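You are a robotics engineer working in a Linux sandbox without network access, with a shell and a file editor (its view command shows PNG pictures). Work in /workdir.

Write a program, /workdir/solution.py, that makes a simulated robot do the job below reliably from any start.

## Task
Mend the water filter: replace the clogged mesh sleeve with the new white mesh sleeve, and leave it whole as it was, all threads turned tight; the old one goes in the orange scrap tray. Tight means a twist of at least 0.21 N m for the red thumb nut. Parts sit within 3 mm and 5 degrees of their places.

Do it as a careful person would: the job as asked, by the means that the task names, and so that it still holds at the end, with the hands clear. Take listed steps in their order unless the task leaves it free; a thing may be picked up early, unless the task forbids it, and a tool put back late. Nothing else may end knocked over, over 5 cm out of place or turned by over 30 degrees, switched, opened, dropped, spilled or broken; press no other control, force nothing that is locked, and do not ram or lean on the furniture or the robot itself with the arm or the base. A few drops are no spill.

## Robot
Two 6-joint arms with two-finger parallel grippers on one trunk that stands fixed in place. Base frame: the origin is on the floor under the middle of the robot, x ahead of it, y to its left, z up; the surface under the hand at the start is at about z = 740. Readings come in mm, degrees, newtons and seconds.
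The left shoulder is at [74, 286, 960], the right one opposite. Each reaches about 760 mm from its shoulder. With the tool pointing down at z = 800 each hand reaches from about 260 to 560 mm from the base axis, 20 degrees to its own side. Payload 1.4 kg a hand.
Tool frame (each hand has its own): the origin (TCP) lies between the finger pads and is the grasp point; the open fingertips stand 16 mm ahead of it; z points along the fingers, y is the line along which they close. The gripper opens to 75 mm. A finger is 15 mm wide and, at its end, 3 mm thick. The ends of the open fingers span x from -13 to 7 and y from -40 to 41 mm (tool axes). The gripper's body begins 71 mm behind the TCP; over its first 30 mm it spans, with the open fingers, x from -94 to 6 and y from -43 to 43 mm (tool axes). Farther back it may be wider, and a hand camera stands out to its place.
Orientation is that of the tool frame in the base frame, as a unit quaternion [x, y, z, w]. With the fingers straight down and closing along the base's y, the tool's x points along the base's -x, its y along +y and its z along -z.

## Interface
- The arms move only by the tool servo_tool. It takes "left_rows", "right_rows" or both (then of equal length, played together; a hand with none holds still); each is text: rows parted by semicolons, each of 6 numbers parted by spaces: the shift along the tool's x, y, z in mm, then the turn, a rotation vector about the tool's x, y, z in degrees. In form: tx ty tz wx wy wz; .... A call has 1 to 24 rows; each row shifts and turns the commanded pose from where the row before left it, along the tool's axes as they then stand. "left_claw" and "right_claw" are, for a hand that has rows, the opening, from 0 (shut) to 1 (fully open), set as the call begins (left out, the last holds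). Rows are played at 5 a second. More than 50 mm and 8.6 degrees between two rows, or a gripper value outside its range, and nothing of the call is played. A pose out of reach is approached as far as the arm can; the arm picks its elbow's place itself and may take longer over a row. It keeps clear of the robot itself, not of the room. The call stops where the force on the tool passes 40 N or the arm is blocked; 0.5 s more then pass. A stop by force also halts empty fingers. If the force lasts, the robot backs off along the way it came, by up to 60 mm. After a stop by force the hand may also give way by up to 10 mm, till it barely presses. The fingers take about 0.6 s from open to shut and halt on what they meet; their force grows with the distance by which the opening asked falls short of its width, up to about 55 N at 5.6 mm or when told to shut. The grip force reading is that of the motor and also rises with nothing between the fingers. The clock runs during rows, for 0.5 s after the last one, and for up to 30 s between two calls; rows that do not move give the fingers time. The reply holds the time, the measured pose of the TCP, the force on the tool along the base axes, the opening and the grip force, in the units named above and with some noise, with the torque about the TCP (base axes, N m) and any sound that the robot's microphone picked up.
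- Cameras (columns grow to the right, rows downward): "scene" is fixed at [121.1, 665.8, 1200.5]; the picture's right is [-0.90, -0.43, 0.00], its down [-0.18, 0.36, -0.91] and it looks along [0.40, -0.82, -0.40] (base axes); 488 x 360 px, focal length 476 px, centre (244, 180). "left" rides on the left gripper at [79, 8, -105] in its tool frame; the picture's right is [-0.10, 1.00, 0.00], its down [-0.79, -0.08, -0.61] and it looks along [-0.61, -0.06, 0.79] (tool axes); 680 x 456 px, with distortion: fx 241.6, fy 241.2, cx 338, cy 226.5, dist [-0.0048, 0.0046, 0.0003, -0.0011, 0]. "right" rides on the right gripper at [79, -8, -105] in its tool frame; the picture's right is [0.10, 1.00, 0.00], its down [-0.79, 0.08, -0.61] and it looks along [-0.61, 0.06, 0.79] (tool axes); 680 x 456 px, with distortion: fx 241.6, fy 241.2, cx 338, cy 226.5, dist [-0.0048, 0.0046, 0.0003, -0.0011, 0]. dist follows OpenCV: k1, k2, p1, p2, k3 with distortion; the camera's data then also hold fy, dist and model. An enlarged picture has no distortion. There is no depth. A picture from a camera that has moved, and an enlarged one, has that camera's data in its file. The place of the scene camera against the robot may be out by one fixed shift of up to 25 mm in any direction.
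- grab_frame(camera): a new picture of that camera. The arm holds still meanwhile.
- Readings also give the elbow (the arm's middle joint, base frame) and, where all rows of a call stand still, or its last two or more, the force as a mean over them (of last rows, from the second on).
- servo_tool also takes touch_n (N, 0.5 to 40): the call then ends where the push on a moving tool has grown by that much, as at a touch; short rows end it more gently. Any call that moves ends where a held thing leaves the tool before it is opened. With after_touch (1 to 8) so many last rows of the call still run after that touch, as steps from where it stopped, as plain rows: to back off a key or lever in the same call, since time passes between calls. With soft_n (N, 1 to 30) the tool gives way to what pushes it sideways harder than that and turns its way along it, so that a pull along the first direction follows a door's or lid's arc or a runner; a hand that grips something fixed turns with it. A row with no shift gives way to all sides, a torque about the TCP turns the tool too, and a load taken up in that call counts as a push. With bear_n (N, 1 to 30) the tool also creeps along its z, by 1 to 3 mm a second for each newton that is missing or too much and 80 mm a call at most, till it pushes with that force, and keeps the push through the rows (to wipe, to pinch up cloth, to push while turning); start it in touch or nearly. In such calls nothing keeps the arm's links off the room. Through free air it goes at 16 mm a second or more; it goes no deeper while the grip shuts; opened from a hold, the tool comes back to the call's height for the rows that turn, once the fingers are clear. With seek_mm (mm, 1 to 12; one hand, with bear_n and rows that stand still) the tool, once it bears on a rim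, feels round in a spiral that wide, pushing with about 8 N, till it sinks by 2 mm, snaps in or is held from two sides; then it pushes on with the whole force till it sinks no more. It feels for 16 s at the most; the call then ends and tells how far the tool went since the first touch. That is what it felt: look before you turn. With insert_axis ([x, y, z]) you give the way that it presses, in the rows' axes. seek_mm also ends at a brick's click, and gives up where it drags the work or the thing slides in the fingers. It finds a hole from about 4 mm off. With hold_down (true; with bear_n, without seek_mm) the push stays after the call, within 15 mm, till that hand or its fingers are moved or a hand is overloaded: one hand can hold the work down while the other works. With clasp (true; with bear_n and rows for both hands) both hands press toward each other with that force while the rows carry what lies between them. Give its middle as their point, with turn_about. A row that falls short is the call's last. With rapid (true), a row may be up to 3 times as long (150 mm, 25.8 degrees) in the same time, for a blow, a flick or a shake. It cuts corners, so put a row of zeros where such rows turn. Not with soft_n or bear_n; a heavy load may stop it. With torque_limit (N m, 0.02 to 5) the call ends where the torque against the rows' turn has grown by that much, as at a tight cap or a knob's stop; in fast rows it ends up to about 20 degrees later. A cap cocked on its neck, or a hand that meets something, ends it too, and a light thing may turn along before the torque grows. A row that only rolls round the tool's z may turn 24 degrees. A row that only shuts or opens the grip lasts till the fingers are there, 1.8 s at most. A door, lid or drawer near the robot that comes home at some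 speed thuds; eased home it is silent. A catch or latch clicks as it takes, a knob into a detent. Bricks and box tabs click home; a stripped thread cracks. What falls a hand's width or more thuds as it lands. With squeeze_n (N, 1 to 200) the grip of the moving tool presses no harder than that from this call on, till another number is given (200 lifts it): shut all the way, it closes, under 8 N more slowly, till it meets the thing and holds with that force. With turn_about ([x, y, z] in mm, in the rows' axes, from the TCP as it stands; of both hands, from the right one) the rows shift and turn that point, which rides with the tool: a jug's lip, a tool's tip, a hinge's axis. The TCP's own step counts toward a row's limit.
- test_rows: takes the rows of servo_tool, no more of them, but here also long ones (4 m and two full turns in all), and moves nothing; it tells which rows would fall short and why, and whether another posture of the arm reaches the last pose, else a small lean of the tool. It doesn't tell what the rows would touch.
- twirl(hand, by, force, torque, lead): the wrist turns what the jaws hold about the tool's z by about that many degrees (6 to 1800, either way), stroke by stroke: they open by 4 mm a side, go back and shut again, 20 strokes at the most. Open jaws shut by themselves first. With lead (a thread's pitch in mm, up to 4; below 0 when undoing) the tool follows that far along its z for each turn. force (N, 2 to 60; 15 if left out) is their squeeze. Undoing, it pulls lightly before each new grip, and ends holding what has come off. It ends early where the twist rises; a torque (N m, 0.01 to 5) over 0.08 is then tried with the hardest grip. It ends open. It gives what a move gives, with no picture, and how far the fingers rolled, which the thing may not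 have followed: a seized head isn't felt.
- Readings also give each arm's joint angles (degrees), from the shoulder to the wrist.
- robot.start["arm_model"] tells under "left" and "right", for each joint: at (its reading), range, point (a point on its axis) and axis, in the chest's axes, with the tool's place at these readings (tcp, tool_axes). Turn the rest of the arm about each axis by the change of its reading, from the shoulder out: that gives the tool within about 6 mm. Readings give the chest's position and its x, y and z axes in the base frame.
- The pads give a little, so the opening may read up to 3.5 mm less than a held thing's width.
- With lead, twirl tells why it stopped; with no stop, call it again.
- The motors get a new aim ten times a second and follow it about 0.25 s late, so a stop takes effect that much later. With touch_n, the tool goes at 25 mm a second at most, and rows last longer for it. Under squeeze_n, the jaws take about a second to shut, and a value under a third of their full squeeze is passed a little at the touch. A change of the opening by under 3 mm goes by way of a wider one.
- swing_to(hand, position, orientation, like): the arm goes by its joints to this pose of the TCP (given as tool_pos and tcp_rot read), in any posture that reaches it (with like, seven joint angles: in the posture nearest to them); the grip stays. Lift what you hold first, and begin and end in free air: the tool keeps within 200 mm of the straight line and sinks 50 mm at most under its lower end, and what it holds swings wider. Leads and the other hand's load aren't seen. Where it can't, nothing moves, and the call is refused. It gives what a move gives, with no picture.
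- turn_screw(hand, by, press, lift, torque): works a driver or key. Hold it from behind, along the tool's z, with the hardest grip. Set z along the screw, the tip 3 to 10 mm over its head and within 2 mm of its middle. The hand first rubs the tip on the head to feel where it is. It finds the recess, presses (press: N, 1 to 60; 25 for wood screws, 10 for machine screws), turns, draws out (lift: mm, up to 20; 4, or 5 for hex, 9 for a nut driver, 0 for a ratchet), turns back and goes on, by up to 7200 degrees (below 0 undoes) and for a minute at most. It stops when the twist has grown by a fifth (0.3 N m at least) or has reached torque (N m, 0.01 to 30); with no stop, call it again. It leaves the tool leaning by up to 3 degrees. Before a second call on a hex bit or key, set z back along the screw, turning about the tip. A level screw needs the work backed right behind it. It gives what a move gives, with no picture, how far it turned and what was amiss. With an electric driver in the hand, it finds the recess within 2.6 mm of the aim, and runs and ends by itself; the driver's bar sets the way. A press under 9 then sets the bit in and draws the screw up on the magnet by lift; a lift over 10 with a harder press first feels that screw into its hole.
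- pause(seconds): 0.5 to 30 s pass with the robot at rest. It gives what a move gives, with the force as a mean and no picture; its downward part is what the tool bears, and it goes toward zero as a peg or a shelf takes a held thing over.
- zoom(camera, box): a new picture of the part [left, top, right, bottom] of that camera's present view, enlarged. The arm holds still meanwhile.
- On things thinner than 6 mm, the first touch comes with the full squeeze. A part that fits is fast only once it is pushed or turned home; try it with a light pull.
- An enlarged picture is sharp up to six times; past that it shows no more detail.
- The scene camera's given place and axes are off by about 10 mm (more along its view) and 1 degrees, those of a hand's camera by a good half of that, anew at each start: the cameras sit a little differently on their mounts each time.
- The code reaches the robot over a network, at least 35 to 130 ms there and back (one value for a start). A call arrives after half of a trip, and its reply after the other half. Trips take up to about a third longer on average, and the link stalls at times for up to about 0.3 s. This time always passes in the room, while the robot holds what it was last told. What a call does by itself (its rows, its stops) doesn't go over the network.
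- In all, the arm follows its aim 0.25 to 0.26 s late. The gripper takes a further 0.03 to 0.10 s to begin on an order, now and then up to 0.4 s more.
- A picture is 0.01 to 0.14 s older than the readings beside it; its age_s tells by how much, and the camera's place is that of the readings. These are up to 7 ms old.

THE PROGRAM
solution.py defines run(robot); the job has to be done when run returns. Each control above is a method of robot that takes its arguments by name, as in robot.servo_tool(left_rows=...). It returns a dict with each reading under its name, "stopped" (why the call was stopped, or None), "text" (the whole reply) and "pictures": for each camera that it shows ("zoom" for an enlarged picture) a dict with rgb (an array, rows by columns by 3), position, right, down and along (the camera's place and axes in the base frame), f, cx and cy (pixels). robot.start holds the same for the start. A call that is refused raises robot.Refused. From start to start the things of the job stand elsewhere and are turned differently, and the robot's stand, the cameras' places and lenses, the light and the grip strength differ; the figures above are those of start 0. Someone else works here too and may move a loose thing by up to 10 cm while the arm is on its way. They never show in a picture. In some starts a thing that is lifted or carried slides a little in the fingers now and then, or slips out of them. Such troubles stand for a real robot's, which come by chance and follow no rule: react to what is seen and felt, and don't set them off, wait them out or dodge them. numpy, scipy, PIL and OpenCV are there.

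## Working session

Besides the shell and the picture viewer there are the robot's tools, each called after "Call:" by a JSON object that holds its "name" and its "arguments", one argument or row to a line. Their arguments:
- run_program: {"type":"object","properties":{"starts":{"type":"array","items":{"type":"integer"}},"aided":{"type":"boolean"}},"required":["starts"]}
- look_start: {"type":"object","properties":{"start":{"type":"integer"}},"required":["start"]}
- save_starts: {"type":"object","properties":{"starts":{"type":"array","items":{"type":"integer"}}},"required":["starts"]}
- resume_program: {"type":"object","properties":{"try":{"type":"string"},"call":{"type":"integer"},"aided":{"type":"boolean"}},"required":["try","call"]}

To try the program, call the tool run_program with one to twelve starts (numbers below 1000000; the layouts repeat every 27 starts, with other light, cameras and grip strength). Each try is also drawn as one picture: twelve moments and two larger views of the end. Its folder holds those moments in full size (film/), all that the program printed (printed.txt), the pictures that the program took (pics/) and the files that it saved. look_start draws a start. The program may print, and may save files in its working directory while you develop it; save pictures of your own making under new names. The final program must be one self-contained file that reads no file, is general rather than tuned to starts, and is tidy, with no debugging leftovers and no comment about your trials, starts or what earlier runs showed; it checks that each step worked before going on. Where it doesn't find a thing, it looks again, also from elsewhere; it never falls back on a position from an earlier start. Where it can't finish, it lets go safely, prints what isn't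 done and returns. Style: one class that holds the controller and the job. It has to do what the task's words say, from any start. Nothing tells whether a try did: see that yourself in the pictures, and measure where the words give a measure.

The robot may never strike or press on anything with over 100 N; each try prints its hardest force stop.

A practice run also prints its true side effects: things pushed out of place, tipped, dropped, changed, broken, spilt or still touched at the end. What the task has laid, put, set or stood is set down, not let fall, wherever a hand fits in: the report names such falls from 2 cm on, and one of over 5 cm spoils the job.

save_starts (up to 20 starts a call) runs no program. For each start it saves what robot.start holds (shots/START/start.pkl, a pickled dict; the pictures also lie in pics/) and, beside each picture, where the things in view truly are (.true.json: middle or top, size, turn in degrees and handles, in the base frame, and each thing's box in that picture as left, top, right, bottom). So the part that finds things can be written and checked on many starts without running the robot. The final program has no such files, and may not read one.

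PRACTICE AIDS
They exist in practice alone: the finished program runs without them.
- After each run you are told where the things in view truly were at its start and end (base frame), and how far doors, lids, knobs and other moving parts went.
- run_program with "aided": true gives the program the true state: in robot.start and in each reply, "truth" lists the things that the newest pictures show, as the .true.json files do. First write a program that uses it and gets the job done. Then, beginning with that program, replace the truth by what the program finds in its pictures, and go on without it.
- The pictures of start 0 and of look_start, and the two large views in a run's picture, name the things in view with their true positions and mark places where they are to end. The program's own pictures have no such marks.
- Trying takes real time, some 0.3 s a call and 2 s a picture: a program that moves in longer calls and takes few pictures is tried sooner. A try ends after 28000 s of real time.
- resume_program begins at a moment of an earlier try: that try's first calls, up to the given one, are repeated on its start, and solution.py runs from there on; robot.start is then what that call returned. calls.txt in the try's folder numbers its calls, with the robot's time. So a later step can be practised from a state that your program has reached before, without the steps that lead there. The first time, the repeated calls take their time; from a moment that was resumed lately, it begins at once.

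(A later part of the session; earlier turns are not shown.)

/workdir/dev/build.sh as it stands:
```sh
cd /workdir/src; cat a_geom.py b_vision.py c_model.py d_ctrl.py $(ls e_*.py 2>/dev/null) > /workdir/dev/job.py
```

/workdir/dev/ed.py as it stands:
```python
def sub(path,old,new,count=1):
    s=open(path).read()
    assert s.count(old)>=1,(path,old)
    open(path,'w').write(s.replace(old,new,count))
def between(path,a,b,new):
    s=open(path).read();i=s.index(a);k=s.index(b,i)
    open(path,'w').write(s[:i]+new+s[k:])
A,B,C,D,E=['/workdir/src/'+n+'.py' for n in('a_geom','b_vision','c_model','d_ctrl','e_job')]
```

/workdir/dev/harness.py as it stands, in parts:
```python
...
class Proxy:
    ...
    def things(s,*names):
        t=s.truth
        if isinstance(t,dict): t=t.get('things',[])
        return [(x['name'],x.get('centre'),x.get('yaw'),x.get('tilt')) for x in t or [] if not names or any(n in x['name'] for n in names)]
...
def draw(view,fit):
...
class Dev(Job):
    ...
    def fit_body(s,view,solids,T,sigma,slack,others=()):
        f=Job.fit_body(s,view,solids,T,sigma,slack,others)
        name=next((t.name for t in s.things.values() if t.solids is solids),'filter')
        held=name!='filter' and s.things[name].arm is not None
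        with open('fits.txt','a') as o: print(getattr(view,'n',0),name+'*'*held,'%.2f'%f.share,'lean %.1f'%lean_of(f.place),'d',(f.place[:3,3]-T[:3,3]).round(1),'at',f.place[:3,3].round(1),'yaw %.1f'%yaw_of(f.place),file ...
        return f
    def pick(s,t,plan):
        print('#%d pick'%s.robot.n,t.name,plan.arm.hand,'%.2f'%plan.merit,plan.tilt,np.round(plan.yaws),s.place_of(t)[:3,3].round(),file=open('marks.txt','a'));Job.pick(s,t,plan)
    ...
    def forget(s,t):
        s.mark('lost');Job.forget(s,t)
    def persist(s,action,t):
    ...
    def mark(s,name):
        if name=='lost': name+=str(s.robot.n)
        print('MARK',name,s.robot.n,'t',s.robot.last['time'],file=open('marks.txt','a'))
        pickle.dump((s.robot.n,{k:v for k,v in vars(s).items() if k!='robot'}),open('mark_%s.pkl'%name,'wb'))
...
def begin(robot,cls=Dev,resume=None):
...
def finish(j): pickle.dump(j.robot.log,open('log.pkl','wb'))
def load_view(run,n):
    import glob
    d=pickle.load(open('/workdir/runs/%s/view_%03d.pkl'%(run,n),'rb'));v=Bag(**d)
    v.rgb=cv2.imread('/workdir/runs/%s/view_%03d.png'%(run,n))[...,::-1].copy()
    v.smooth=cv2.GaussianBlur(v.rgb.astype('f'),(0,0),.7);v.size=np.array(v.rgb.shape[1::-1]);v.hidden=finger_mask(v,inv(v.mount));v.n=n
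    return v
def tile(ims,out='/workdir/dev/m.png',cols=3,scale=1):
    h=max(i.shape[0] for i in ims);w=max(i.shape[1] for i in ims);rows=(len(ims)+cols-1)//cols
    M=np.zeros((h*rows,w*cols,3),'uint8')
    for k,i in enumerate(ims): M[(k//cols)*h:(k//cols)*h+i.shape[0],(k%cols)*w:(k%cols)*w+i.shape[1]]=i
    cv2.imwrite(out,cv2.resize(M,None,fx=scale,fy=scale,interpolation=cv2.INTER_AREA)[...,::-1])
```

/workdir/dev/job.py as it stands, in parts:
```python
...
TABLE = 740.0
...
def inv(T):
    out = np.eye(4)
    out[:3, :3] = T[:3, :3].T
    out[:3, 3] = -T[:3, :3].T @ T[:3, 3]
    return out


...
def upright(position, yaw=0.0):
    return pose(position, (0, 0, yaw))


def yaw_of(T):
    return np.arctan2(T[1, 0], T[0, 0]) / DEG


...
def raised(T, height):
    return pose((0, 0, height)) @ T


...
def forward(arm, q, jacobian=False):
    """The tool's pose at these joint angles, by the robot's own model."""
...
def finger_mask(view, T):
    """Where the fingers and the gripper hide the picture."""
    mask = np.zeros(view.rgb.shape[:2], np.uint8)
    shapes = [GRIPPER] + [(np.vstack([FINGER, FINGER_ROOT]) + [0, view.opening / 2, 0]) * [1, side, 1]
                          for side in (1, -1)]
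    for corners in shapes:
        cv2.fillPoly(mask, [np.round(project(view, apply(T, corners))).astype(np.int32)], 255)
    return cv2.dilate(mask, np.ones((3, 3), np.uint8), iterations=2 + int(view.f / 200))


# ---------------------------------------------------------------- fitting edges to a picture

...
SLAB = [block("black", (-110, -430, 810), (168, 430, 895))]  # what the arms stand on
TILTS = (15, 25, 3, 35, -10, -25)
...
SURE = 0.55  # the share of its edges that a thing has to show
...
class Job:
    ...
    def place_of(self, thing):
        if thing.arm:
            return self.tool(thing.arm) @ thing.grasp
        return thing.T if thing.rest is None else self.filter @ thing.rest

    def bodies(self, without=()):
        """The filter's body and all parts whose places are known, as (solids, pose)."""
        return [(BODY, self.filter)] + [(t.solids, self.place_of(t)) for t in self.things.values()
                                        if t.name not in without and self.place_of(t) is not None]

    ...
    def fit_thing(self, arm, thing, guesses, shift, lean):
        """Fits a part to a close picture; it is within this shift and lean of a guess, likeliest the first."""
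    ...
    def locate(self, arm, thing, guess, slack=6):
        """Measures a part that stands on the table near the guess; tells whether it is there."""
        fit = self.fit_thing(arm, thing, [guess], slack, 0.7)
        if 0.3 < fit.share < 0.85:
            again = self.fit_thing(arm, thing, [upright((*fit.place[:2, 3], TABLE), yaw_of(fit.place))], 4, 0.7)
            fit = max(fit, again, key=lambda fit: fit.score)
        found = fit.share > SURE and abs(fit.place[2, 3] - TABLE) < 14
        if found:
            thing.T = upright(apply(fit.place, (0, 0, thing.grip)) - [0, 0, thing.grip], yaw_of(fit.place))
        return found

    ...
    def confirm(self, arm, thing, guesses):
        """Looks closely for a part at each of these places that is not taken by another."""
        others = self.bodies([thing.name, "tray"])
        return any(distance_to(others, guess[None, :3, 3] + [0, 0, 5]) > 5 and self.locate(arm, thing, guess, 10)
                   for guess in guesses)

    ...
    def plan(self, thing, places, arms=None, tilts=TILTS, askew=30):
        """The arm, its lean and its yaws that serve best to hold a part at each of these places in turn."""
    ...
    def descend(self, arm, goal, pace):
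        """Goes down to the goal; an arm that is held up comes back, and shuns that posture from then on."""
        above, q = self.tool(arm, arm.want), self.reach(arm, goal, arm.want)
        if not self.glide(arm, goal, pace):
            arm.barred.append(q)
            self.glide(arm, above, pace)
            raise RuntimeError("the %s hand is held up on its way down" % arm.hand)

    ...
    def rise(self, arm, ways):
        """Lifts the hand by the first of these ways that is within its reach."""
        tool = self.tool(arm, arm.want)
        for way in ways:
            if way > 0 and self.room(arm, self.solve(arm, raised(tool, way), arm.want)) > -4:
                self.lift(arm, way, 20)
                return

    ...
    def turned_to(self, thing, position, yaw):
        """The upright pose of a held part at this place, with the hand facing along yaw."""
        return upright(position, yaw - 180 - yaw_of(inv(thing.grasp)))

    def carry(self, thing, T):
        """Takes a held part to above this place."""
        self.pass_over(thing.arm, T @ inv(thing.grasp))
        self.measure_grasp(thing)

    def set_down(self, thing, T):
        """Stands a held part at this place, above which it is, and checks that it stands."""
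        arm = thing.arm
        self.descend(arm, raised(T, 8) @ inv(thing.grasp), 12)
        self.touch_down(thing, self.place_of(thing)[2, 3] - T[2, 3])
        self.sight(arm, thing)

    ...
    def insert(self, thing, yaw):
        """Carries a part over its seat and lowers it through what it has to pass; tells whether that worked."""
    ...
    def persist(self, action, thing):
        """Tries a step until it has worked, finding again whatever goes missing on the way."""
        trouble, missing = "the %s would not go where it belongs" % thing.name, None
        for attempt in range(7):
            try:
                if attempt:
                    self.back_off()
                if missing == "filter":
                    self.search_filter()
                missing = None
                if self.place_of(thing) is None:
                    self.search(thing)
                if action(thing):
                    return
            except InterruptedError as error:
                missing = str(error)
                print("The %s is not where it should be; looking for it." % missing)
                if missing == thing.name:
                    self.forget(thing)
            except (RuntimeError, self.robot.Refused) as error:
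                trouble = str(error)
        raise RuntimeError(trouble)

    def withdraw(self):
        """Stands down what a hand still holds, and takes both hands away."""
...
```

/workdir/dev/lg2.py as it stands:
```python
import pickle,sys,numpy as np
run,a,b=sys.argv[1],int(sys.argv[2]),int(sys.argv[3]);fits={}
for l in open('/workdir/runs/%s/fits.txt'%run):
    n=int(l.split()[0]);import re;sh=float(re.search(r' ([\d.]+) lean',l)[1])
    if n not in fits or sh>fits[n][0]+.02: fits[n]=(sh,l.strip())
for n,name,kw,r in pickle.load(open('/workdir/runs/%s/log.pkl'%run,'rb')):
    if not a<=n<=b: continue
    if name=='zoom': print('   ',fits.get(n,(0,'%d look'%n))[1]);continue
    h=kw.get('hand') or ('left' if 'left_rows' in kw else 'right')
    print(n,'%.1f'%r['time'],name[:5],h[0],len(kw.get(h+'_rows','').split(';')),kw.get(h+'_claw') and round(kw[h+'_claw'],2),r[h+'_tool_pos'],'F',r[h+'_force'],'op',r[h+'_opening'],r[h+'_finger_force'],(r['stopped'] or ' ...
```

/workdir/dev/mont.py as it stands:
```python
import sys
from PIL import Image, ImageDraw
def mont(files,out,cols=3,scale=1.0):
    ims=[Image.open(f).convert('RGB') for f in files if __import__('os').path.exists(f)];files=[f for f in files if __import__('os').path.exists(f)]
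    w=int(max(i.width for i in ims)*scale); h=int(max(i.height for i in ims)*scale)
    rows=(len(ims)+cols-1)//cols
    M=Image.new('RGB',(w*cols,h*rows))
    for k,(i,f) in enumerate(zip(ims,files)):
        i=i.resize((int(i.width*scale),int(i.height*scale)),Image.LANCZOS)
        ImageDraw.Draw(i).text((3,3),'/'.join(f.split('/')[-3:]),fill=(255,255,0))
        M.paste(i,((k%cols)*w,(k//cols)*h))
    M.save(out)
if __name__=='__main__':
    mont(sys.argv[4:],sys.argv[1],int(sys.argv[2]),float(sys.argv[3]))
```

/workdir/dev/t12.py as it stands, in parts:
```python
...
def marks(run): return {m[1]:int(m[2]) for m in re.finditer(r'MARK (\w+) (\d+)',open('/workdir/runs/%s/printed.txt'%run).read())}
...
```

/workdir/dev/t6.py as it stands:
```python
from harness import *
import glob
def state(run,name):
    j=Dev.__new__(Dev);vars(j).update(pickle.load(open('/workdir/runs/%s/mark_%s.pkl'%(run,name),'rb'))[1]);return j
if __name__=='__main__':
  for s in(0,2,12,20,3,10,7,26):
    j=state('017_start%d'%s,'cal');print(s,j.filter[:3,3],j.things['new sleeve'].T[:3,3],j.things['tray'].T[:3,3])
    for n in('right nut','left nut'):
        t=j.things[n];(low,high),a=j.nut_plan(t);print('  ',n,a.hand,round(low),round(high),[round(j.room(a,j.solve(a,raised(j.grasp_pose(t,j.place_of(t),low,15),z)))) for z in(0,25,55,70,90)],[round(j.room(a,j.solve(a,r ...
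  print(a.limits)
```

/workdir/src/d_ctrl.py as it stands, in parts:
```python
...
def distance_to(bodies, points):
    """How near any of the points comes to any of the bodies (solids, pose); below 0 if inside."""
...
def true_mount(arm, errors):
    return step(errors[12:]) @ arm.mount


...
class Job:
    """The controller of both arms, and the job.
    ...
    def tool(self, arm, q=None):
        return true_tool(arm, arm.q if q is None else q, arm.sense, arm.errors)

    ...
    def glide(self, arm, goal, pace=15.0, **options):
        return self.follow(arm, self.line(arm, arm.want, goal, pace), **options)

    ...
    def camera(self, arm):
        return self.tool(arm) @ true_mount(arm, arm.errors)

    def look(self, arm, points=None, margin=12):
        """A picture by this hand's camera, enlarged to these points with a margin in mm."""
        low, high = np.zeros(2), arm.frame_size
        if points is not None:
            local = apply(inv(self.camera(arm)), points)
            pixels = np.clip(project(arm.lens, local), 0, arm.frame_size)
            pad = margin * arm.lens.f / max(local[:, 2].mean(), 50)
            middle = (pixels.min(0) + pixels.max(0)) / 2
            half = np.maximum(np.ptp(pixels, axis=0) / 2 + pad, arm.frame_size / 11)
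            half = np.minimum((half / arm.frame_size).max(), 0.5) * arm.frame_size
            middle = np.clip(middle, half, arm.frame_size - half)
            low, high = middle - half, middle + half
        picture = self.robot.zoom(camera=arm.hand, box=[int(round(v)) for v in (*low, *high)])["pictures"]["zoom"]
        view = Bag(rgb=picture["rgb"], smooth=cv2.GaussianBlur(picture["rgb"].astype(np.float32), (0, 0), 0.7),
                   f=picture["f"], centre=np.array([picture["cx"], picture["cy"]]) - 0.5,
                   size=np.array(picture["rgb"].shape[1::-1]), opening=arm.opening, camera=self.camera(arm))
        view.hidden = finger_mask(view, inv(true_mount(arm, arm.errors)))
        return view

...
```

```bash
cd /workdir; python3 dev/lg2.py 029_start206 216 240 | cut -c1-150; python3 dev/lg2.py 029_start198 280 322 | cut -c1-150; python3 dev/mont.py dev/m.png 3 0.9 runs/029_start206/fit_224_1.jpg runs/029_start198/view_285.png runs/029_start198/fit_286_1.jpg runs/029_start198/fit_313_1.jpg runs/025_start159/fit_168_1.jpg runs/029_start200/fit_169_1.jpg
```

```text
216 463.1 swing l 1 None [390.1, -114.4, 859.1] F [-2.4, 3.3, -1.0] op 69.7 0.1 
    217 new sleeve 0.00 lean 0.1 d [-2.2 -7.7  9.1] at [ 376.2 -124.1  749. ] yaw -0.0
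    218 new sleeve 0.00 lean 0.0 d [ 1.1 -6.5 10.3] at [ 379.4 -122.9  750.2] yaw -0.0
219 465.5 servo l 2 1.0 [390.1, -114.5, 859.1] F [-1.0, 1.6, -0.3] op 74.9 0.1 
220 467.1 servo l 5 None [390.3, -114.4, 897.8] F [-1.0, 0.3, -1.0] op 74.9 0.1 
221 470.6 servo l 13 None [346.9, -118.2, 957.6] F [1.4, 1.4, -0.5] op 74.9 0.0 
222 471.4 swing l 1 None [346.5, -118.5, 957.6] F [-0.3, 1.2, -1.1] op 74.9 0.0 
    223 look
    224 new sleeve 0.74 lean 0.1 d [-2.3  1.4  2.7] at [ 328.7 -176.6  742.7] yaw -0.0
    225 new sleeve 0.30 lean 0.1 d [ 8.9 -2.4 11.1] at [634.4 100.6 743.8] yaw 0.0
226 475.7 servo l 5 None [355.2, -71.8, 954.9] F [3.1, -3.0, 0.2] op 74.9 0.0 
227 476.5 swing l 1 None [353.4, -69.7, 953.4] F [2.8, -5.2, 1.4] op 74.9 0.1 
    228 look
    229 new sleeve 0.98 lean 0.5 d [-1.3  0.6  2.6] at [ 328.7 -177.4  742.6] yaw 0.0
230 491.8 servo l 23 None [246.7, 390.8, 991.4] F [1.9, -0.2, 0.9] op 74.9 0.1 
231 495.0 servo r 12 0.93 [339.2, -177.1, 858.9] F [0.0, -0.5, 0.4] op 70.5 0.1 
232 495.8 swing r 1 None [339.4, -177.8, 859.0] F [-0.2, 0.7, 0.2] op 70.5 0.0 
    233 new sleeve 0.97 lean 0.4 d [-0.9  0.7 -1.1] at [ 327.7 -176.2  741.5] yaw -0.0
234 498.6 servo r 7 None [337.3, -177.8, 833.8] F [-0.6, -1.0, 1.8] op 70.5 0.1 
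235 500.6 servo r 7 None [337.1, -177.6, 834.2] F [-0.5, 0.1, 0.0] op 70.5 0.1 
236 502.6 servo r 7 None [339.9, -177.0, 837.4] F [0.3, -0.3, 1.5] op 70.5 0.1 
    237 new sleeve 1.00 lean 0.3 d [ 3.9  3.5 -7.3] at [ 327.2 -176.7  741.3] yaw -0.0
238 505.4 servo r 8 None [336.9, -177.8, 803.8] F [-0.3, -0.4, 0.6] op 70.5 0.1 
239 506.8 servo r 4 0.0 [337.8, -178.5, 804.3] F [-0.2, 0.4, -0.1] op 45.0 57.7 
240 508.4 servo r 5 None [340.7, -177.4, 822.0] F [0.5, 0.8, -2.4] op 45.0 58.2 
280 554.5 servo l 24 None [247.7, 29.0, 955.6] F [-1.6, 1.1, -1.6] op 74.6 0.2 
281 556.4 servo l 7 None [249.4, 24.1, 960.2] F [-0.2, 0.1, -0.7] op 74.6 0.0 
282 557.2 swing l 1 None [249.4, 24.1, 960.3] F [0.5, 0.1, -0.4] op 74.6 0.0 
    283 look
    284 filter 0.98 lean 0.6 d [-1.2  2.5 -1.5] at [443.3  92.6 739.3] yaw -0.5
    285 cover 0.34 lean 2.4 d [4.6 2.9 6. ] at [448.4  95.6 848.3] yaw -3.7
    286 cover 0.31 lean 0.2 d [  9.9 -11.8  -0.7] at [318.9 -42.8 739.3] yaw -63.2
    287 cover 0.30 lean 0.2 d [-0.1 -0.1 -0.6] at [318.8 -42.9 739.4] yaw -63.1
    288 cover 0.14 lean 0.1 d [ -2.7 -11.7  -4. ] at [275.4 -13.6 721.6] yaw -18.4
    289 cover 0.09 lean 0.2 d [ -1.1  -2.3 -13.5] at [ 271.5 -144.5  713.3] yaw 12.9
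    290 cover 0.12 lean 0.1 d [  2.6  -1.4 -10.1] at [ 239.9 -143.8  716.5] yaw -14.0
291 567.5 servo l 4 None [243.4, 79.2, 957.8] F [1.1, -1.2, 0.7] op 74.6 0.1 
292 568.3 swing l 1 None [243.4, 79.3, 957.8] F [1.2, -2.1, -0.1] op 74.6 0.0 
    293 look
    294 filter 0.97 lean 0.6 d [-0.9 -0.9 -0.7] at [443.   91.8 738.6] yaw -0.3
    295 cover 0.37 lean 5.4 d [7.6 0.  7.7] at [455.8  92.1 837.4] yaw -3.2
    296 cover 0.10 lean 0.0 d [-3.2 -5.2 -0.2] at [377.8  -6.2 739.8] yaw -66.6
    297 cover 0.28 lean 0.0 d [-3.6 -2.7  7.7] at [ 347.4 -392.7  747.7] yaw 88.7
    298 cover 0.08 lean 0.0 d [ 2.2  5.1 -1.8] at [285.2   0.1 738.2] yaw -23.5
299 577.1 servo l 8 None [243.2, -62.4, 957.8] F [-1.2, 2.2, -0.9] op 74.6 0.0 
300 577.9 swing l 1 None [243.2, -62.5, 957.8] F [-1.4, 1.9, -1.1] op 74.6 0.2 
    301 look
    302 filter 0.97 lean 0.2 d [-0.5  0.5  1.4] at [443.2  92.3 740. ] yaw -0.3
    303 cover 0.22 lean 0.4 d [ 1.4 -2.2  1.1] at [448.7  92.4 840.6] yaw 0.7
    304 cover 0.10 lean 0.0 d [-7.   0.2 -5.1] at [ 484.1 -429.1  726.3] yaw 66.0
    305 cover 0.10 lean 0.1 d [-1.9 -0.  -2.8] at [481.1 419.  737.2] yaw 69.0
    306 cover 0.14 lean 0.0 d [-4.   3.7  5.6] at [471.  404.7 745.6] yaw 34.7
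    307 cover 0.12 lean 0.0 d [ 0.2  3.4 -6.6] at [ 268.1 -137.7  719.3] yaw 9.7
308 588.0 servo l 8 None [344.0, 82.9, 955.5] F [2.1, -1.5, 1.3] op 74.6 0.0 
309 588.8 swing l 1 None [343.9, 82.9, 955.4] F [1.4, -1.3, 0.9] op 74.6 0.0 
    310 look
    311 filter 0.91 lean 0.3 d [-0.  -1.7  0.1] at [443.1  90.4 740.1] yaw -0.3
    312 cover 0.18 lean 0.9 d [ 2.6 -0.7  1.3] at [446.   89.9 796.4] yaw -0.9
    313 cover 0.41 lean 0.2 d [ 4.2 -9.5  0.6] at [319.2 -45.5 740.6] yaw -64.1
    314 cover 0.41 lean 0.2 d [ 0.1 -0.1  0.5] at [319.2 -45.5 740.5] yaw -64.2
    315 cover 0.13 lean 0.2 d [-10.6 -17.8  -3.5] at [373.  -21.9 722.5] yaw -73.5
316 597.1 servo l 8 None [344.7, -61.0, 958.3] F [1.3, -0.8, 0.6] op 74.6 0.1 
317 597.8 swing l 1 None [344.7, -60.8, 958.0] F [-1.9, 1.4, -0.7] op 74.6 0.1 
    318 look
    319 filter 0.92 lean 0.3 d [ 1.  -0.4  1.5] at [444.3  90.2 741.6] yaw -0.5
    320 cover 0.13 lean 2.2 d [3.4 0.3 0.7] at [447.9  90.7 797.2] yaw 0.2
    321 cover 0.99 lean 0.0 d [1.  1.1 2.1] at [321.  -44.9 742.1] yaw 28.7
322 607.0 servo l 10 1.0 [311.6, -38.2, 843.9] F [1.5, -1.3, -0.4] op 74.6 0.1 
```

View /workdir/dev/m.png

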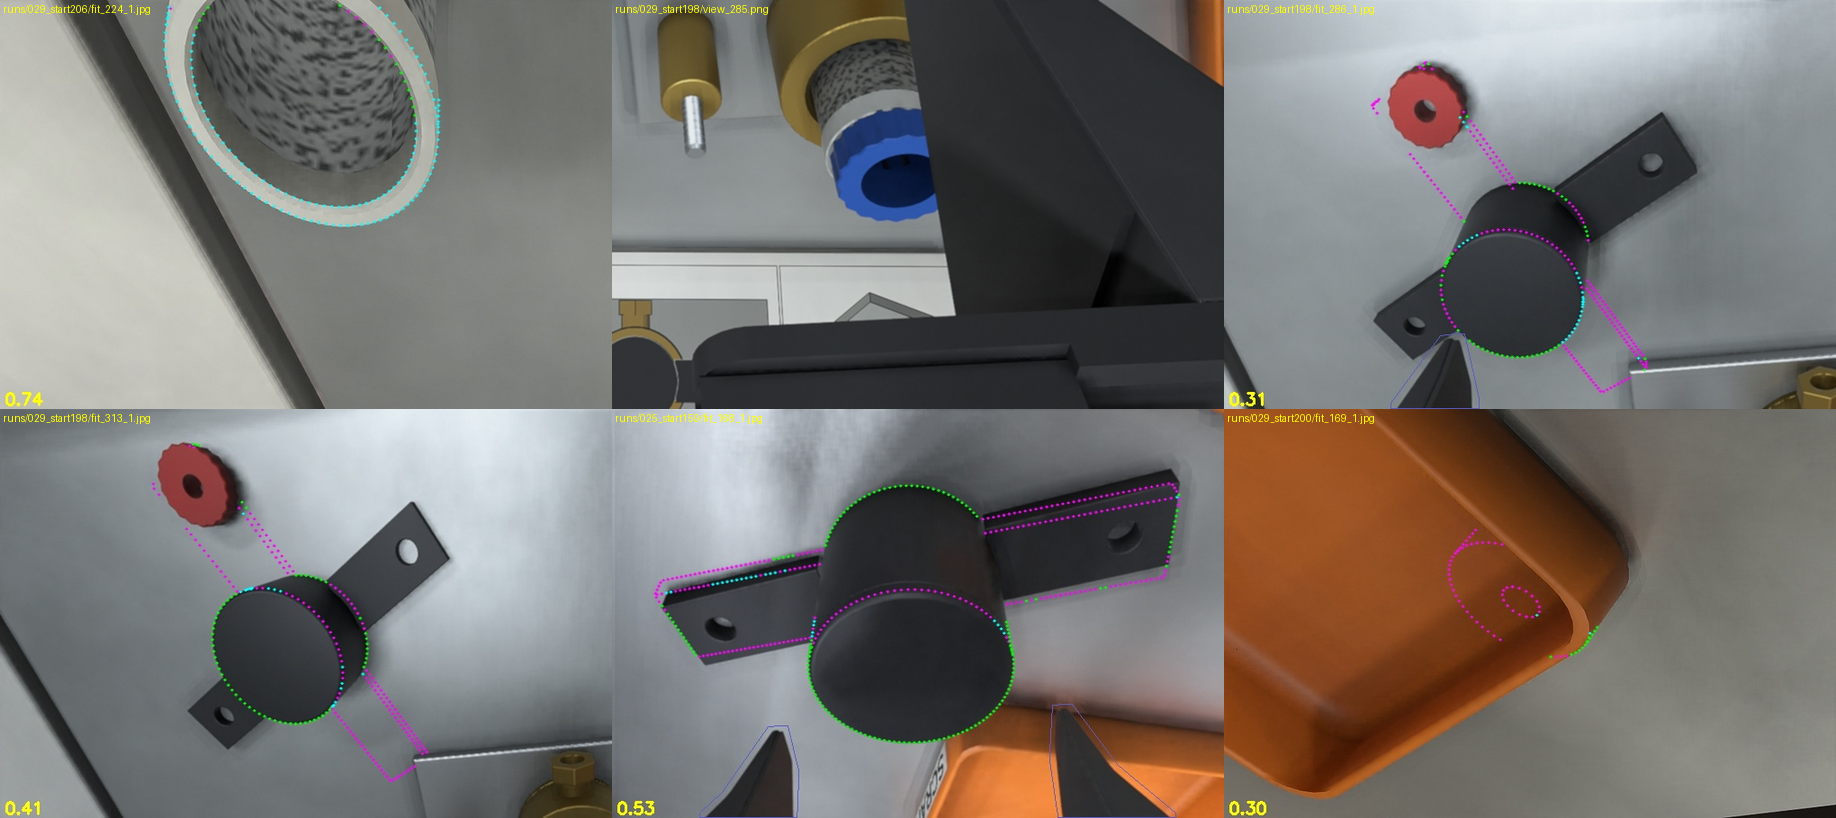

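```bash
cd /workdir/dev; export OMP_NUM_THREADS=1; cat > t30.py <<'EOF'
from t6 import *
def test(run,mark,n,name,T,shift,yaws=(0,)):
    j=state(run,mark);v=load_view(run,n);j.filter=v.filter;j.look=lambda *a,**k:v;t=j.things[name];t.arm=None
    j.fit_body=lambda *a:Job.fit_body(j,*a)
    t0=time.time();f=Job.fit_thing(j,None,t,[T@upright((0,0,0),y) for y in yaws],shift,.7);print(run,n,name,'%.2f %.2f'%(f.share,f.score),f.place[:3,3],round(yaw_of(f.place)),'%.1fs'%(time.time()-t0))
test('031_start199','lost301',296,'new sleeve',upright((184.8,-40,740)),6)
test('031_start199','lost347',346,'new sleeve',upright((189,-94,741)),6)
test('031_start199','lost329',328,'new sleeve',upright((185,-41,740)),6)
test('031_start199','lost347',370,'new sleeve',upright((589.4,-10,740)),10)
test('031_start199','lost347',371,'new sleeve',upright((595.3,-9,740)),4)
test('031_start199','lost347',322,'new sleeve',upright((376,-82,784)),4)
test('031_start199','lost261',259,'strainer',upright((186.5,171,740)),6)
for ys in((0,),range(0,180,15),range(0,180,12)):
  test('029_start198','s7',287,'cover',upright((318.9,-42.8,740),-63),4,ys)
  test('029_start198','s7',314,'cover',upright((319,-45,740),-56),4,ys)
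EOF
python3 t30.py
```

```text
031_start199 296 new sleeve 0.30 0.86 [184.3  -40.09 740.13] 0 0.3s
031_start199 346 new sleeve 0.29 1.03 [189.29 -93.75 740.73] 0 0.3s
031_start199 328 new sleeve 0.06 0.15 [187.13 -43.72 740.42] 0 0.3s
031_start199 370 new sleeve 0.48 0.73 [585.79 -10.58 737.8 ] 0 0.3s
031_start199 371 new sleeve 0.50 0.79 [595.11  -8.88 730.4 ] 0 0.2s
031_start199 322 new sleeve 0.50 0.72 [375.55 -81.85 783.85] 0 0.2s
031_start199 259 strainer 0.55 1.23 [186.56 171.06 740.08] 0 0.3s
029_start198 287 cover 0.31 0.65 [318.51 -42.75 740.15] -65 0.3s
029_start198 314 cover 0.37 0.72 [319.16 -45.4  740.65] -56 0.3s
029_start198 287 cover 0.99 1.85 [318.64 -42.82 739.31] 29 3.7s
029_start198 314 cover 0.44 0.92 [319.07 -45.16 741.2 ] 33 3.3s
029_start198 287 cover 0.99 1.86 [318.64 -42.82 739.31] 29 4.5s
029_start198 314 cover 1.00 1.87 [319.15 -45.35 740.65] 29 4.2s
```

```bash
cd /workdir; export OMP_NUM_THREADS=1; PYTHONPATH=dev python3 - <<'EOF'
from ed import *
between(E,"        if 0.3 < fit.share < 0.85:","        if found:",'''        if 0.25 < fit.share < 0.85:
            turns = yaw_of(fit.place) + np.arange(0, 1 if thing.round else 180, 12)
            fit = self.fit_thing(arm, thing, [upright((*fit.place[:2, 3], TABLE), yaw) for yaw in turns], 4, 0.7)
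        # A half hidden part still counts at the place where it was seen before.
        unmoved = thing.T is not None and np.linalg.norm((fit.place - thing.T)[:2, 3]) < 3
        found = (fit.share > SURE or unmoved and fit.score > 0.8) and abs(fit.place[2, 3] - TABLE) < 14
''')
sub(E,'''        others = self.bodies([thing.name, "tray"])
        return any(distance_to(others, guess[None, :3, 3] + [0, 0, 5]) > 5 and''','''        others = self.bodies([thing.name])
        return any(distance_to(others, guess[None, :3, 3] + [0, 0, 15]) > 8 and''')
sub(E,"        if not self.glide(arm, goal, pace):\n            arm.barred","        if not self.glide(arm, goal, pace) or self.tool(arm)[2, 3] > goal[2, 3] + 8:\n            arm.barred")
sub(E,'''                trouble = str(error)
        raise''','''                trouble = str(error)
                if attempt % 2 and thing.T is not None:
                    self.forget(thing)
        raise''')
EOF
bash dev/build.sh; python3 - <<'EOF'
import glob,pickle,re,numpy as np
# height error at the end of the descent before each grip
import sys;sys.path.insert(0,'/workdir/dev')
for run in sorted(glob.glob('/workdir/runs/029_start20[0-3]')):
    log=pickle.load(open(run+'/log.pkl','rb'))
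    for l in open(run+'/marks.txt'):
        m=re.match(r'#(\d+) pick (.*?) (left|right) ',l)
        if m:
            h=m[3];k=next(i for i,x in enumerate(log) if x[0]>int(m[1]) and x[2].get(h+'_claw')==0)
            print(m[2],'%.1f'%(log[k-2 if log[k-2][1]!='zoom' else max(i for i in range(k-1) if log[i][1]!='zoom')][3][h+'_tool_pos'][2]-log[k-1][3][h+'_tool_pos'][2]),end='; ')
    print()
EOF
cat > solution.py <<'EOF'
import sys,traceback; sys.path.insert(0,'/workdir/dev')
from harness import *
def run(robot):
    j=begin(robot,resume=('031_start199','lost261'))
    try:
        j.forget(j.things['strainer'])
        t=j.things['new sleeve'];T=upright((188,-40,740))
        p=j.plan(t,[j.place_of(t),T],None,TILTS,90)
        j.pick(t,p);G=j.turned_to(t,T[:3,3],p.yaws[1]);j.carry(t,raised(G,78));j.set_down(t,G);print('set',t.T[:3,3],j.robot.n)
        j.rise(p.arm,(60,40));j.forget(t)
        for a,n in((j.fit_in,'new sleeve'),(j.fit_in,'strainer'),(j.fit_in,'cover')): j.persist(a,j.things[n])
        j.withdraw();j.mark('done')
    except Exception as e: print(repr(e),traceback.format_exc()[-300:])
    finally: finish(j)
EOF
```

```text
cover 37.9; strainer 15.3; old sleeve 29.5; new sleeve 30.4; strainer 15.7; cover 39.4; left nut 19.1; right nut 19.6; 
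cover 42.9; strainer 14.7; old sleeve 32.7; new sleeve 28.3; strainer 14.8; cover 39.7; left nut 18.5; right nut 17.4; 
cover 38.7; strainer 13.0; old sleeve 30.8; new sleeve 29.9; strainer 18.4; cover 38.7; left nut 18.6; right nut 20.1; 
cover 38.3; strainer 15.6; old sleeve 29.9; new sleeve 29.6; strainer 14.7; cover 40.2; left nut 19.2; right nut 17.7; 
```

Call:
{"name": "resume_program", "arguments": {
  "try": "031_start199",
  "call": 261
}}

```text
start 199: the program ran to its end; ended at 704 s after 101 calls; force stops 0; side effects: filter mesh is still touched; picture: runs/032_start199/film.png
truly, at the start (base frame, mm): 
truly, at the end (base frame, mm): 
set [186.83 -38.61 740.42] 283
The new sleeve is not where it should be; looking for it.
#362 SLID new sleeve [-6.16 -1.49 -4.33] 60.5
#362 ERROR there is no clear way for the right arm
#362 ERROR there is no free place for the new sleeve
#362 ERROR there is no free place for the new sleeve
#362 ERROR there is no free place for the new sleeve
#362 ERROR there is no free place for the new sleeve
#362 ERROR there is no free place for the new sleeve
RuntimeError('there is no free place for the new sleeve')                          ~~~~~~~~~^^^^^^^^^^^^^^^
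  File "/workdir/dev/harness.py", line 88, in persist
    Job.persist(s,logged,t)
    ~~~~~~~~~~~^^^^^^^^^^^^
  File "/workdir/dev/job.py", line 1598, in persist
    raise RuntimeError(trouble)
RuntimeError: there is no free place for the new sleeve
```

```bash
cd /workdir; cat runs/032_start199/marks.txt; python3 dev/lg2.py 032_start199 284 365 | grep -v 'filter\|swing' | cut -c1-150; cd runs/032_start199; python3 ../../dev/mont.py ../../dev/m.png 3 0.9 $(ls fit_35[0-9]_1.jpg fit_36[0-9]_1.jpg | tail -5) view_362.png
```

```text
MARK lost261 261 t 576.6
#261 pick new sleeve left 1.34 -10 [24.  6.] [216. -52. 740.]
MARK lost284 284 t 617.1
MARK s6 284 t 617.1
#308 pick new sleeve right 1.05 -10 [-11. -41.] [188. -40. 740.]
MARK lost316 316 t 653.9
#347 pick new sleeve right 1.04 -10 [-11. -41.] [189. -37. 742.]
284 617.1 servo l 6 None [201.1, -46.1, 911.9] F [0.4, -0.5, -0.9] op 62.0 0.1 
285 618.4 servo l 2 None [201.4, -45.9, 932.5] F [-1.3, 0.6, -1.6] op 62.0 0.1 
286 620.1 servo l 5 None [261.4, -42.8, 960.5] F [-2.4, 1.9, -0.9] op 62.0 0.1 
    288 look
    290 new sleeve 0.37 lean 2.0 d [-3.7 -0.5 -2.2] at [372.3 -81.  789.2] yaw -1.4
    291 new sleeve 0.25 lean 0.2 d [ 3.3 13.   3.1] at [188.3 169.  743.1] yaw -0.0
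    292 new sleeve 0.19 lean 0.2 d [-3.3 -2.5  6.9] at [394.6 132.2 735.5] yaw 0.0
293 625.6 servo l 3 None [264.1, -72.3, 958.0] F [-2.7, 5.6, -2.8] op 62.0 0.1 
    295 look
    297 new sleeve 0.32 lean 0.6 d [-4.3 -1.1 -2.6] at [375.4 -83.1 784.5] yaw -1.4
298 630.4 servo l 5 None [361.8, -74.2, 957.2] F [-2.3, 2.7, -1.4] op 62.0 0.0 
    300 look
    302 new sleeve 0.40 lean 1.0 d [-4.7  0.7 -1.4] at [373.3 -81.4 791. ] yaw -1.4
303 636.4 servo l 11 None [258.0, 64.2, 959.2] F [0.8, -1.7, 0.2] op 62.0 0.2 
    305 look
    307 new sleeve 0.38 lean 0.9 d [-3.5  0.8 -2.6] at [373.2 -79.8 788.5] yaw -1.5
    308 new sleeve 1.00 lean 0.6 d [-0.8  0.7  0.2] at [187.2 -40.3 740.2] yaw -0.0
309 646.4 servo l 13 None [266.4, 384.5, 989.8] F [0.7, -0.2, 0.0] op 62.0 0.0 
310 651.1 servo r 17 0.93 [194.0, -52.0, 932.6] F [-1.3, -1.5, -0.6] op 70.0 0.1 
312 653.9 servo r 6 None [193.2, -50.6, 861.6] F [0.4, -0.6, 0.7] op 70.0 0.1 
    313 new sleeve 0.27 lean 0.2 d [-0.9  4.1  1.2] at [186.9 -36.  741.4] yaw -0.0
    314 new sleeve 0.25 lean 0.1 d [ 0.2 -0.2  1.4] at [187.  -36.2 741.4] yaw -0.0
    315 new sleeve 0.29 lean 0.1 d [-0.6  4.1  1.1] at [187.1 -36.  741.3] yaw -0.0
    316 new sleeve 0.27 lean 0.1 d [ 0.  -0.1  1.5] at [187.1 -36.2 741.5] yaw -0.0
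317 657.3 servo r 2 1.0 [192.9, -51.4, 860.6] F [-0.2, 0.2, 0.3] op 75.0 0.0 
318 658.7 servo r 4 None [194.8, -51.1, 905.0] F [-0.4, 0.0, -0.9] op 75.0 0.1 
319 660.4 servo r 3 None [195.3, -51.9, 944.4] F [1.3, 0.2, -1.1] op 75.0 0.1 
320 661.8 servo r 4 None [257.2, -50.2, 957.1] F [-2.9, -1.7, -1.6] op 75.0 0.1 
    322 look
    324 new sleeve 0.40 lean 2.1 d [-4.1 -0.9 -2.4] at [375.4 -82.2 785.6] yaw -1.3
    325 new sleeve 0.29 lean 0.0 d [ 1.5 12.1  8. ] at [186.2 160.  760.6] yaw 0.0
    326 new sleeve 0.14 lean 0.2 d [3.1 5.9 4.6] at [189.4 169.2 739.6] yaw 0.0
    327 new sleeve 0.28 lean 0.1 d [2.5 3.  6.7] at [356.5 373.  746.7] yaw -0.0
328 667.8 servo r 3 None [260.2, -79.1, 958.7] F [1.0, 2.9, 0.5] op 75.0 0.1 
    330 look
    332 new sleeve 0.38 lean 1.5 d [-4.  -1.3 -2.4] at [376.6 -81.8 785.9] yaw -1.4
    333 new sleeve 0.19 lean 0.0 d [ 2.9 13.3  8.2] at [188.9 167.3 748.2] yaw 0.0
    334 new sleeve 0.20 lean 0.0 d [0.3 5.5 1.3] at [185.3 123.5 741.3] yaw -0.0
335 673.8 servo r 6 None [359.8, -78.7, 957.4] F [-2.3, -1.4, -1.2] op 75.0 0.1 
    337 look
    339 new sleeve 0.40 lean 0.8 d [-4.5  0.  -0.7] at [372.5 -82.9 793.1] yaw -1.4
    340 new sleeve 0.47 lean 0.1 d [4.9 0.9 1.3] at [594.3 -10.1 730.7] yaw -0.0
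    341 new sleeve 0.52 lean 0.2 d [-4.  -0.2 -5.4] at [594.6  -9.4 730.5] yaw -0.0
342 680.6 servo r 8 None [253.9, 58.5, 959.9] F [0.0, -1.4, -1.2] op 75.0 0.0 
    344 look
    346 new sleeve 0.51 lean 0.7 d [-0.7 -1.5  0.7] at [376.5 -79.1 785.6] yaw -1.3
    347 new sleeve 1.00 lean 0.7 d [-0.8  2.4  2.1] at [188.2 -36.6 742.1] yaw 0.0
348 690.7 servo r 10 0.93 [195.4, -49.6, 934.4] F [0.6, 3.0, 0.2] op 70.0 0.0 
350 693.4 servo r 6 None [193.7, -49.6, 864.1] F [0.0, 0.2, 1.0] op 70.0 0.1 
    351 new sleeve 0.27 lean 0.4 d [-2.   1.4 -1. ] at [186.5 -35.8 741.1] yaw 0.0
    352 new sleeve 0.29 lean 0.7 d [-0.2  0.6  1.6] at [186.3 -35.2 741.6] yaw 0.0
    353 new sleeve 0.29 lean 0.0 d [-1.9  1.6 -0.3] at [186.6 -35.7 741.8] yaw 0.0
    354 new sleeve 0.27 lean 0.1 d [-0.1  0.   1.9] at [186.5 -35.6 741.9] yaw 0.0
355 697.5 servo r 7 None [193.4, -47.8, 838.8] F [-0.1, 0.2, 0.9] op 70.0 0.1 
    356 new sleeve 0.29 lean 0.3 d [ 0.2  0.1 -0.5] at [186.8 -35.5 741.4] yaw 0.0
    357 new sleeve 0.29 lean 0.3 d [0.  0.  1.5] at [186.8 -35.5 741.5] yaw 0.0
358 700.5 servo r 7 None [191.6, -47.7, 807.8] F [0.7, -0.9, 0.4] op 70.0 0.1 
359 702.0 servo r 4 0.0 [191.9, -48.3, 808.0] F [0.5, -0.8, 0.3] op 44.8 54.8 
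360 703.6 servo r 5 None [194.3, -46.6, 825.2] F [0.1, -0.2, -1.5] op 44.8 55.0 
    361 new sleeve* 0.31 lean 1.0 d [-0.7 -0.7  0.1] at [188.8 -34.2 758.8] yaw 0.0
    362 new sleeve* 0.62 lean 60.8 d [ 6.2 -2.1  2.5] at [248.7 -46.2 793.7] yaw 11.1
```

View /workdir/dev/m.png

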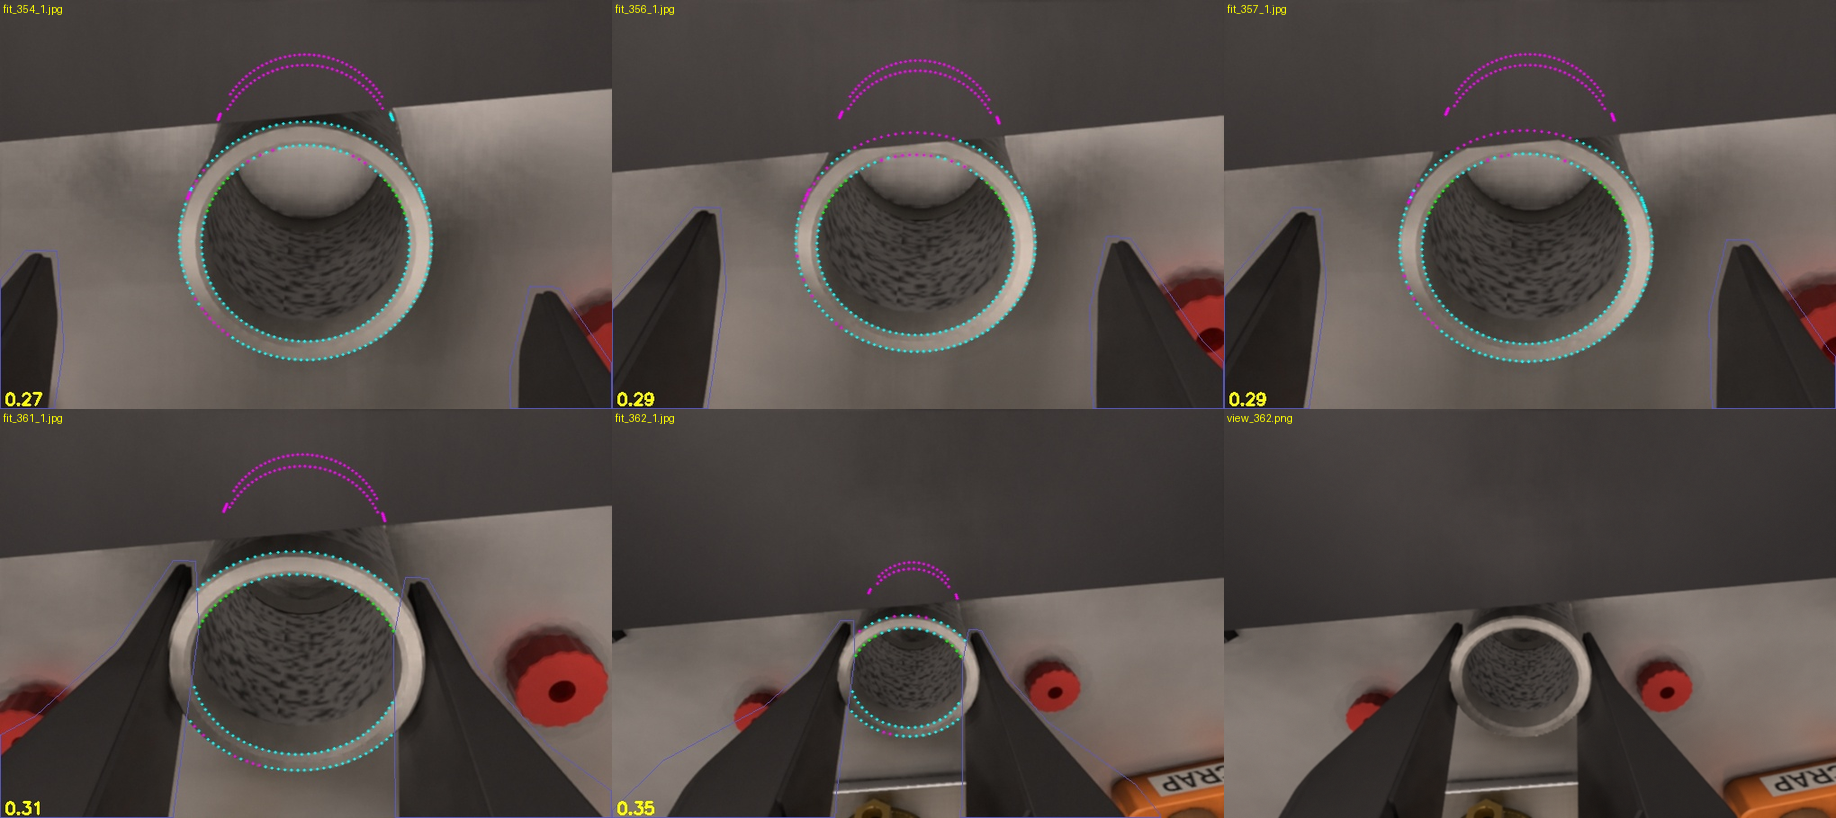

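```bash
cd /workdir; export OMP_NUM_THREADS=1; PYTHONPATH=dev python3 - <<'EOF'
from ed import *
sub(B,'''# ---------------------------------------------------------------- fitting edges to a picture''','''def slab_mask(view, camera):
    """Where the dark slab hides the table from a camera above it; the picture tells just where its front edge is."""
    front, top = SLAB[0].high[[0, 2]]
    if camera[0, 3] > front:
        return 0
    rows, columns = np.indices(view.rgb.shape[:2])
    rays = np.dstack([(np.dstack([columns, rows]) - view.centre) / view.f, np.ones(rows.shape)]) @ camera[:3, :3].T
    ahead = np.ceil(camera[0, 3] + rays[..., 0] * (camera[2, 3] - top) / np.maximum(-rays[..., 2], 1e-6))
    grey = view.smooth.mean(2)
    dark = grey < 0.65 * np.percentile(grey, 90)
    edges = [x for x in np.arange(front - 25, front + 10) if (ahead == x).any() and dark[ahead == x].mean() > 0.9]
    return (ahead <= max(edges, default=front - 25) + 1).astype(np.uint8)


# ---------------------------------------------------------------- fitting edges to a picture''')
sub(B,'''    return cv2.dilate(mask, np.ones((3, 3), np.uint8), iterations=2 + int(view.f / 200))


def slab''','''    return cv2.dilate(mask, np.ones((3, 3), np.uint8), iterations=2 + int(view.f / 200))


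def slab''')
sub(D,'''        view.hidden = finger_mask(view, inv(true_mount(arm, arm.errors)))
''','''        mount = true_mount(arm, arm.errors)
        view.hidden = finger_mask(view, inv(mount)) | slab_mask(view, forward(arm, arm.q) @ mount)
''')
between(E,"        # A half hidden part","        if found:",'''        found = fit.share > SURE and abs(fit.place[2, 3] - TABLE) < 14
''')
EOF
bash dev/build.sh; cd dev; cat > t31.py <<'EOF'
from t6 import *
ims=[]
def test(run,mark,n,name,T,shift):
    j=state(run,mark);v=load_view(run,n);j.filter=v.filter;j.look=lambda *a,**k:v;t=j.things[name];t.arm=None
    t0=time.time();m=slab_mask(v,forward(j.arms[v.hand],v.q)@v.mount);dt=time.time()-t0;v.hidden=v.hidden|m
    j.fit_body=lambda *a:Job.fit_body(j,*a)
    f=Job.fit_thing(j,None,t,[T],shift,.7);print(run,n,name,'%.2f %.2f'%(f.share,f.score),f.place[:3,3],'%.2fs'%dt,f.edges.signed.sum() if hasattr(f,'edges') else None);ims.append(draw(v,f))
test('031_start199','lost301',296,'new sleeve',upright((184.8,-40,740)),6)
test('031_start199','lost347',346,'new sleeve',upright((189,-94,741)),6)
test('031_start199','lost329',328,'new sleeve',upright((185,-41,740)),6)
test('031_start199','lost261',259,'strainer',upright((186.5,171,740)),6)
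test('031_start199','lost235',233,'cover',upright((192,-290,740),10),6)
test('031_start199','lost347',353,'new sleeve',upright((189,-94,741)),6)
test('032_start199','lost316',313,'new sleeve',upright((188,-40,740)),6)
test('032_start199','lost316',356,'new sleeve',upright((186.5,-35,741)),6)
test('032_start199','lost316',361,'new sleeve',upright((189,-34,758)),3)
tile(ims,cols=3,scale=.9)
EOF
python3 t31.py
```

```text
031_start199 296 new sleeve 1.00 1.95 [184.3  -40.1  740.15] 0.11s 16
031_start199 346 new sleeve 0.88 1.84 [189.15 -93.67 740.78] 0.05s 16
031_start199 328 new sleeve 0.07 0.21 [181.66 -40.76 747.58] 0.04s 14
031_start199 259 strainer 0.55 1.23 [186.56 171.06 740.08] 0.00s 168
031_start199 233 cover 0.70 1.43 [ 191.73 -289.73  741.2 ] 0.00s 265
031_start199 353 new sleeve 1.00 1.88 [189.63 -95.64 742.4 ] 0.00s 38
032_start199 313 new sleeve 0.81 1.68 [186.88 -36.01 741.38] 0.04s 16
032_start199 356 new sleeve 0.00 0.00 [186.5 -35.  741. ] 0.04s None
032_start199 361 new sleeve 1.00 1.99 [188.99 -35.02 758.83] 0.06s 16
```

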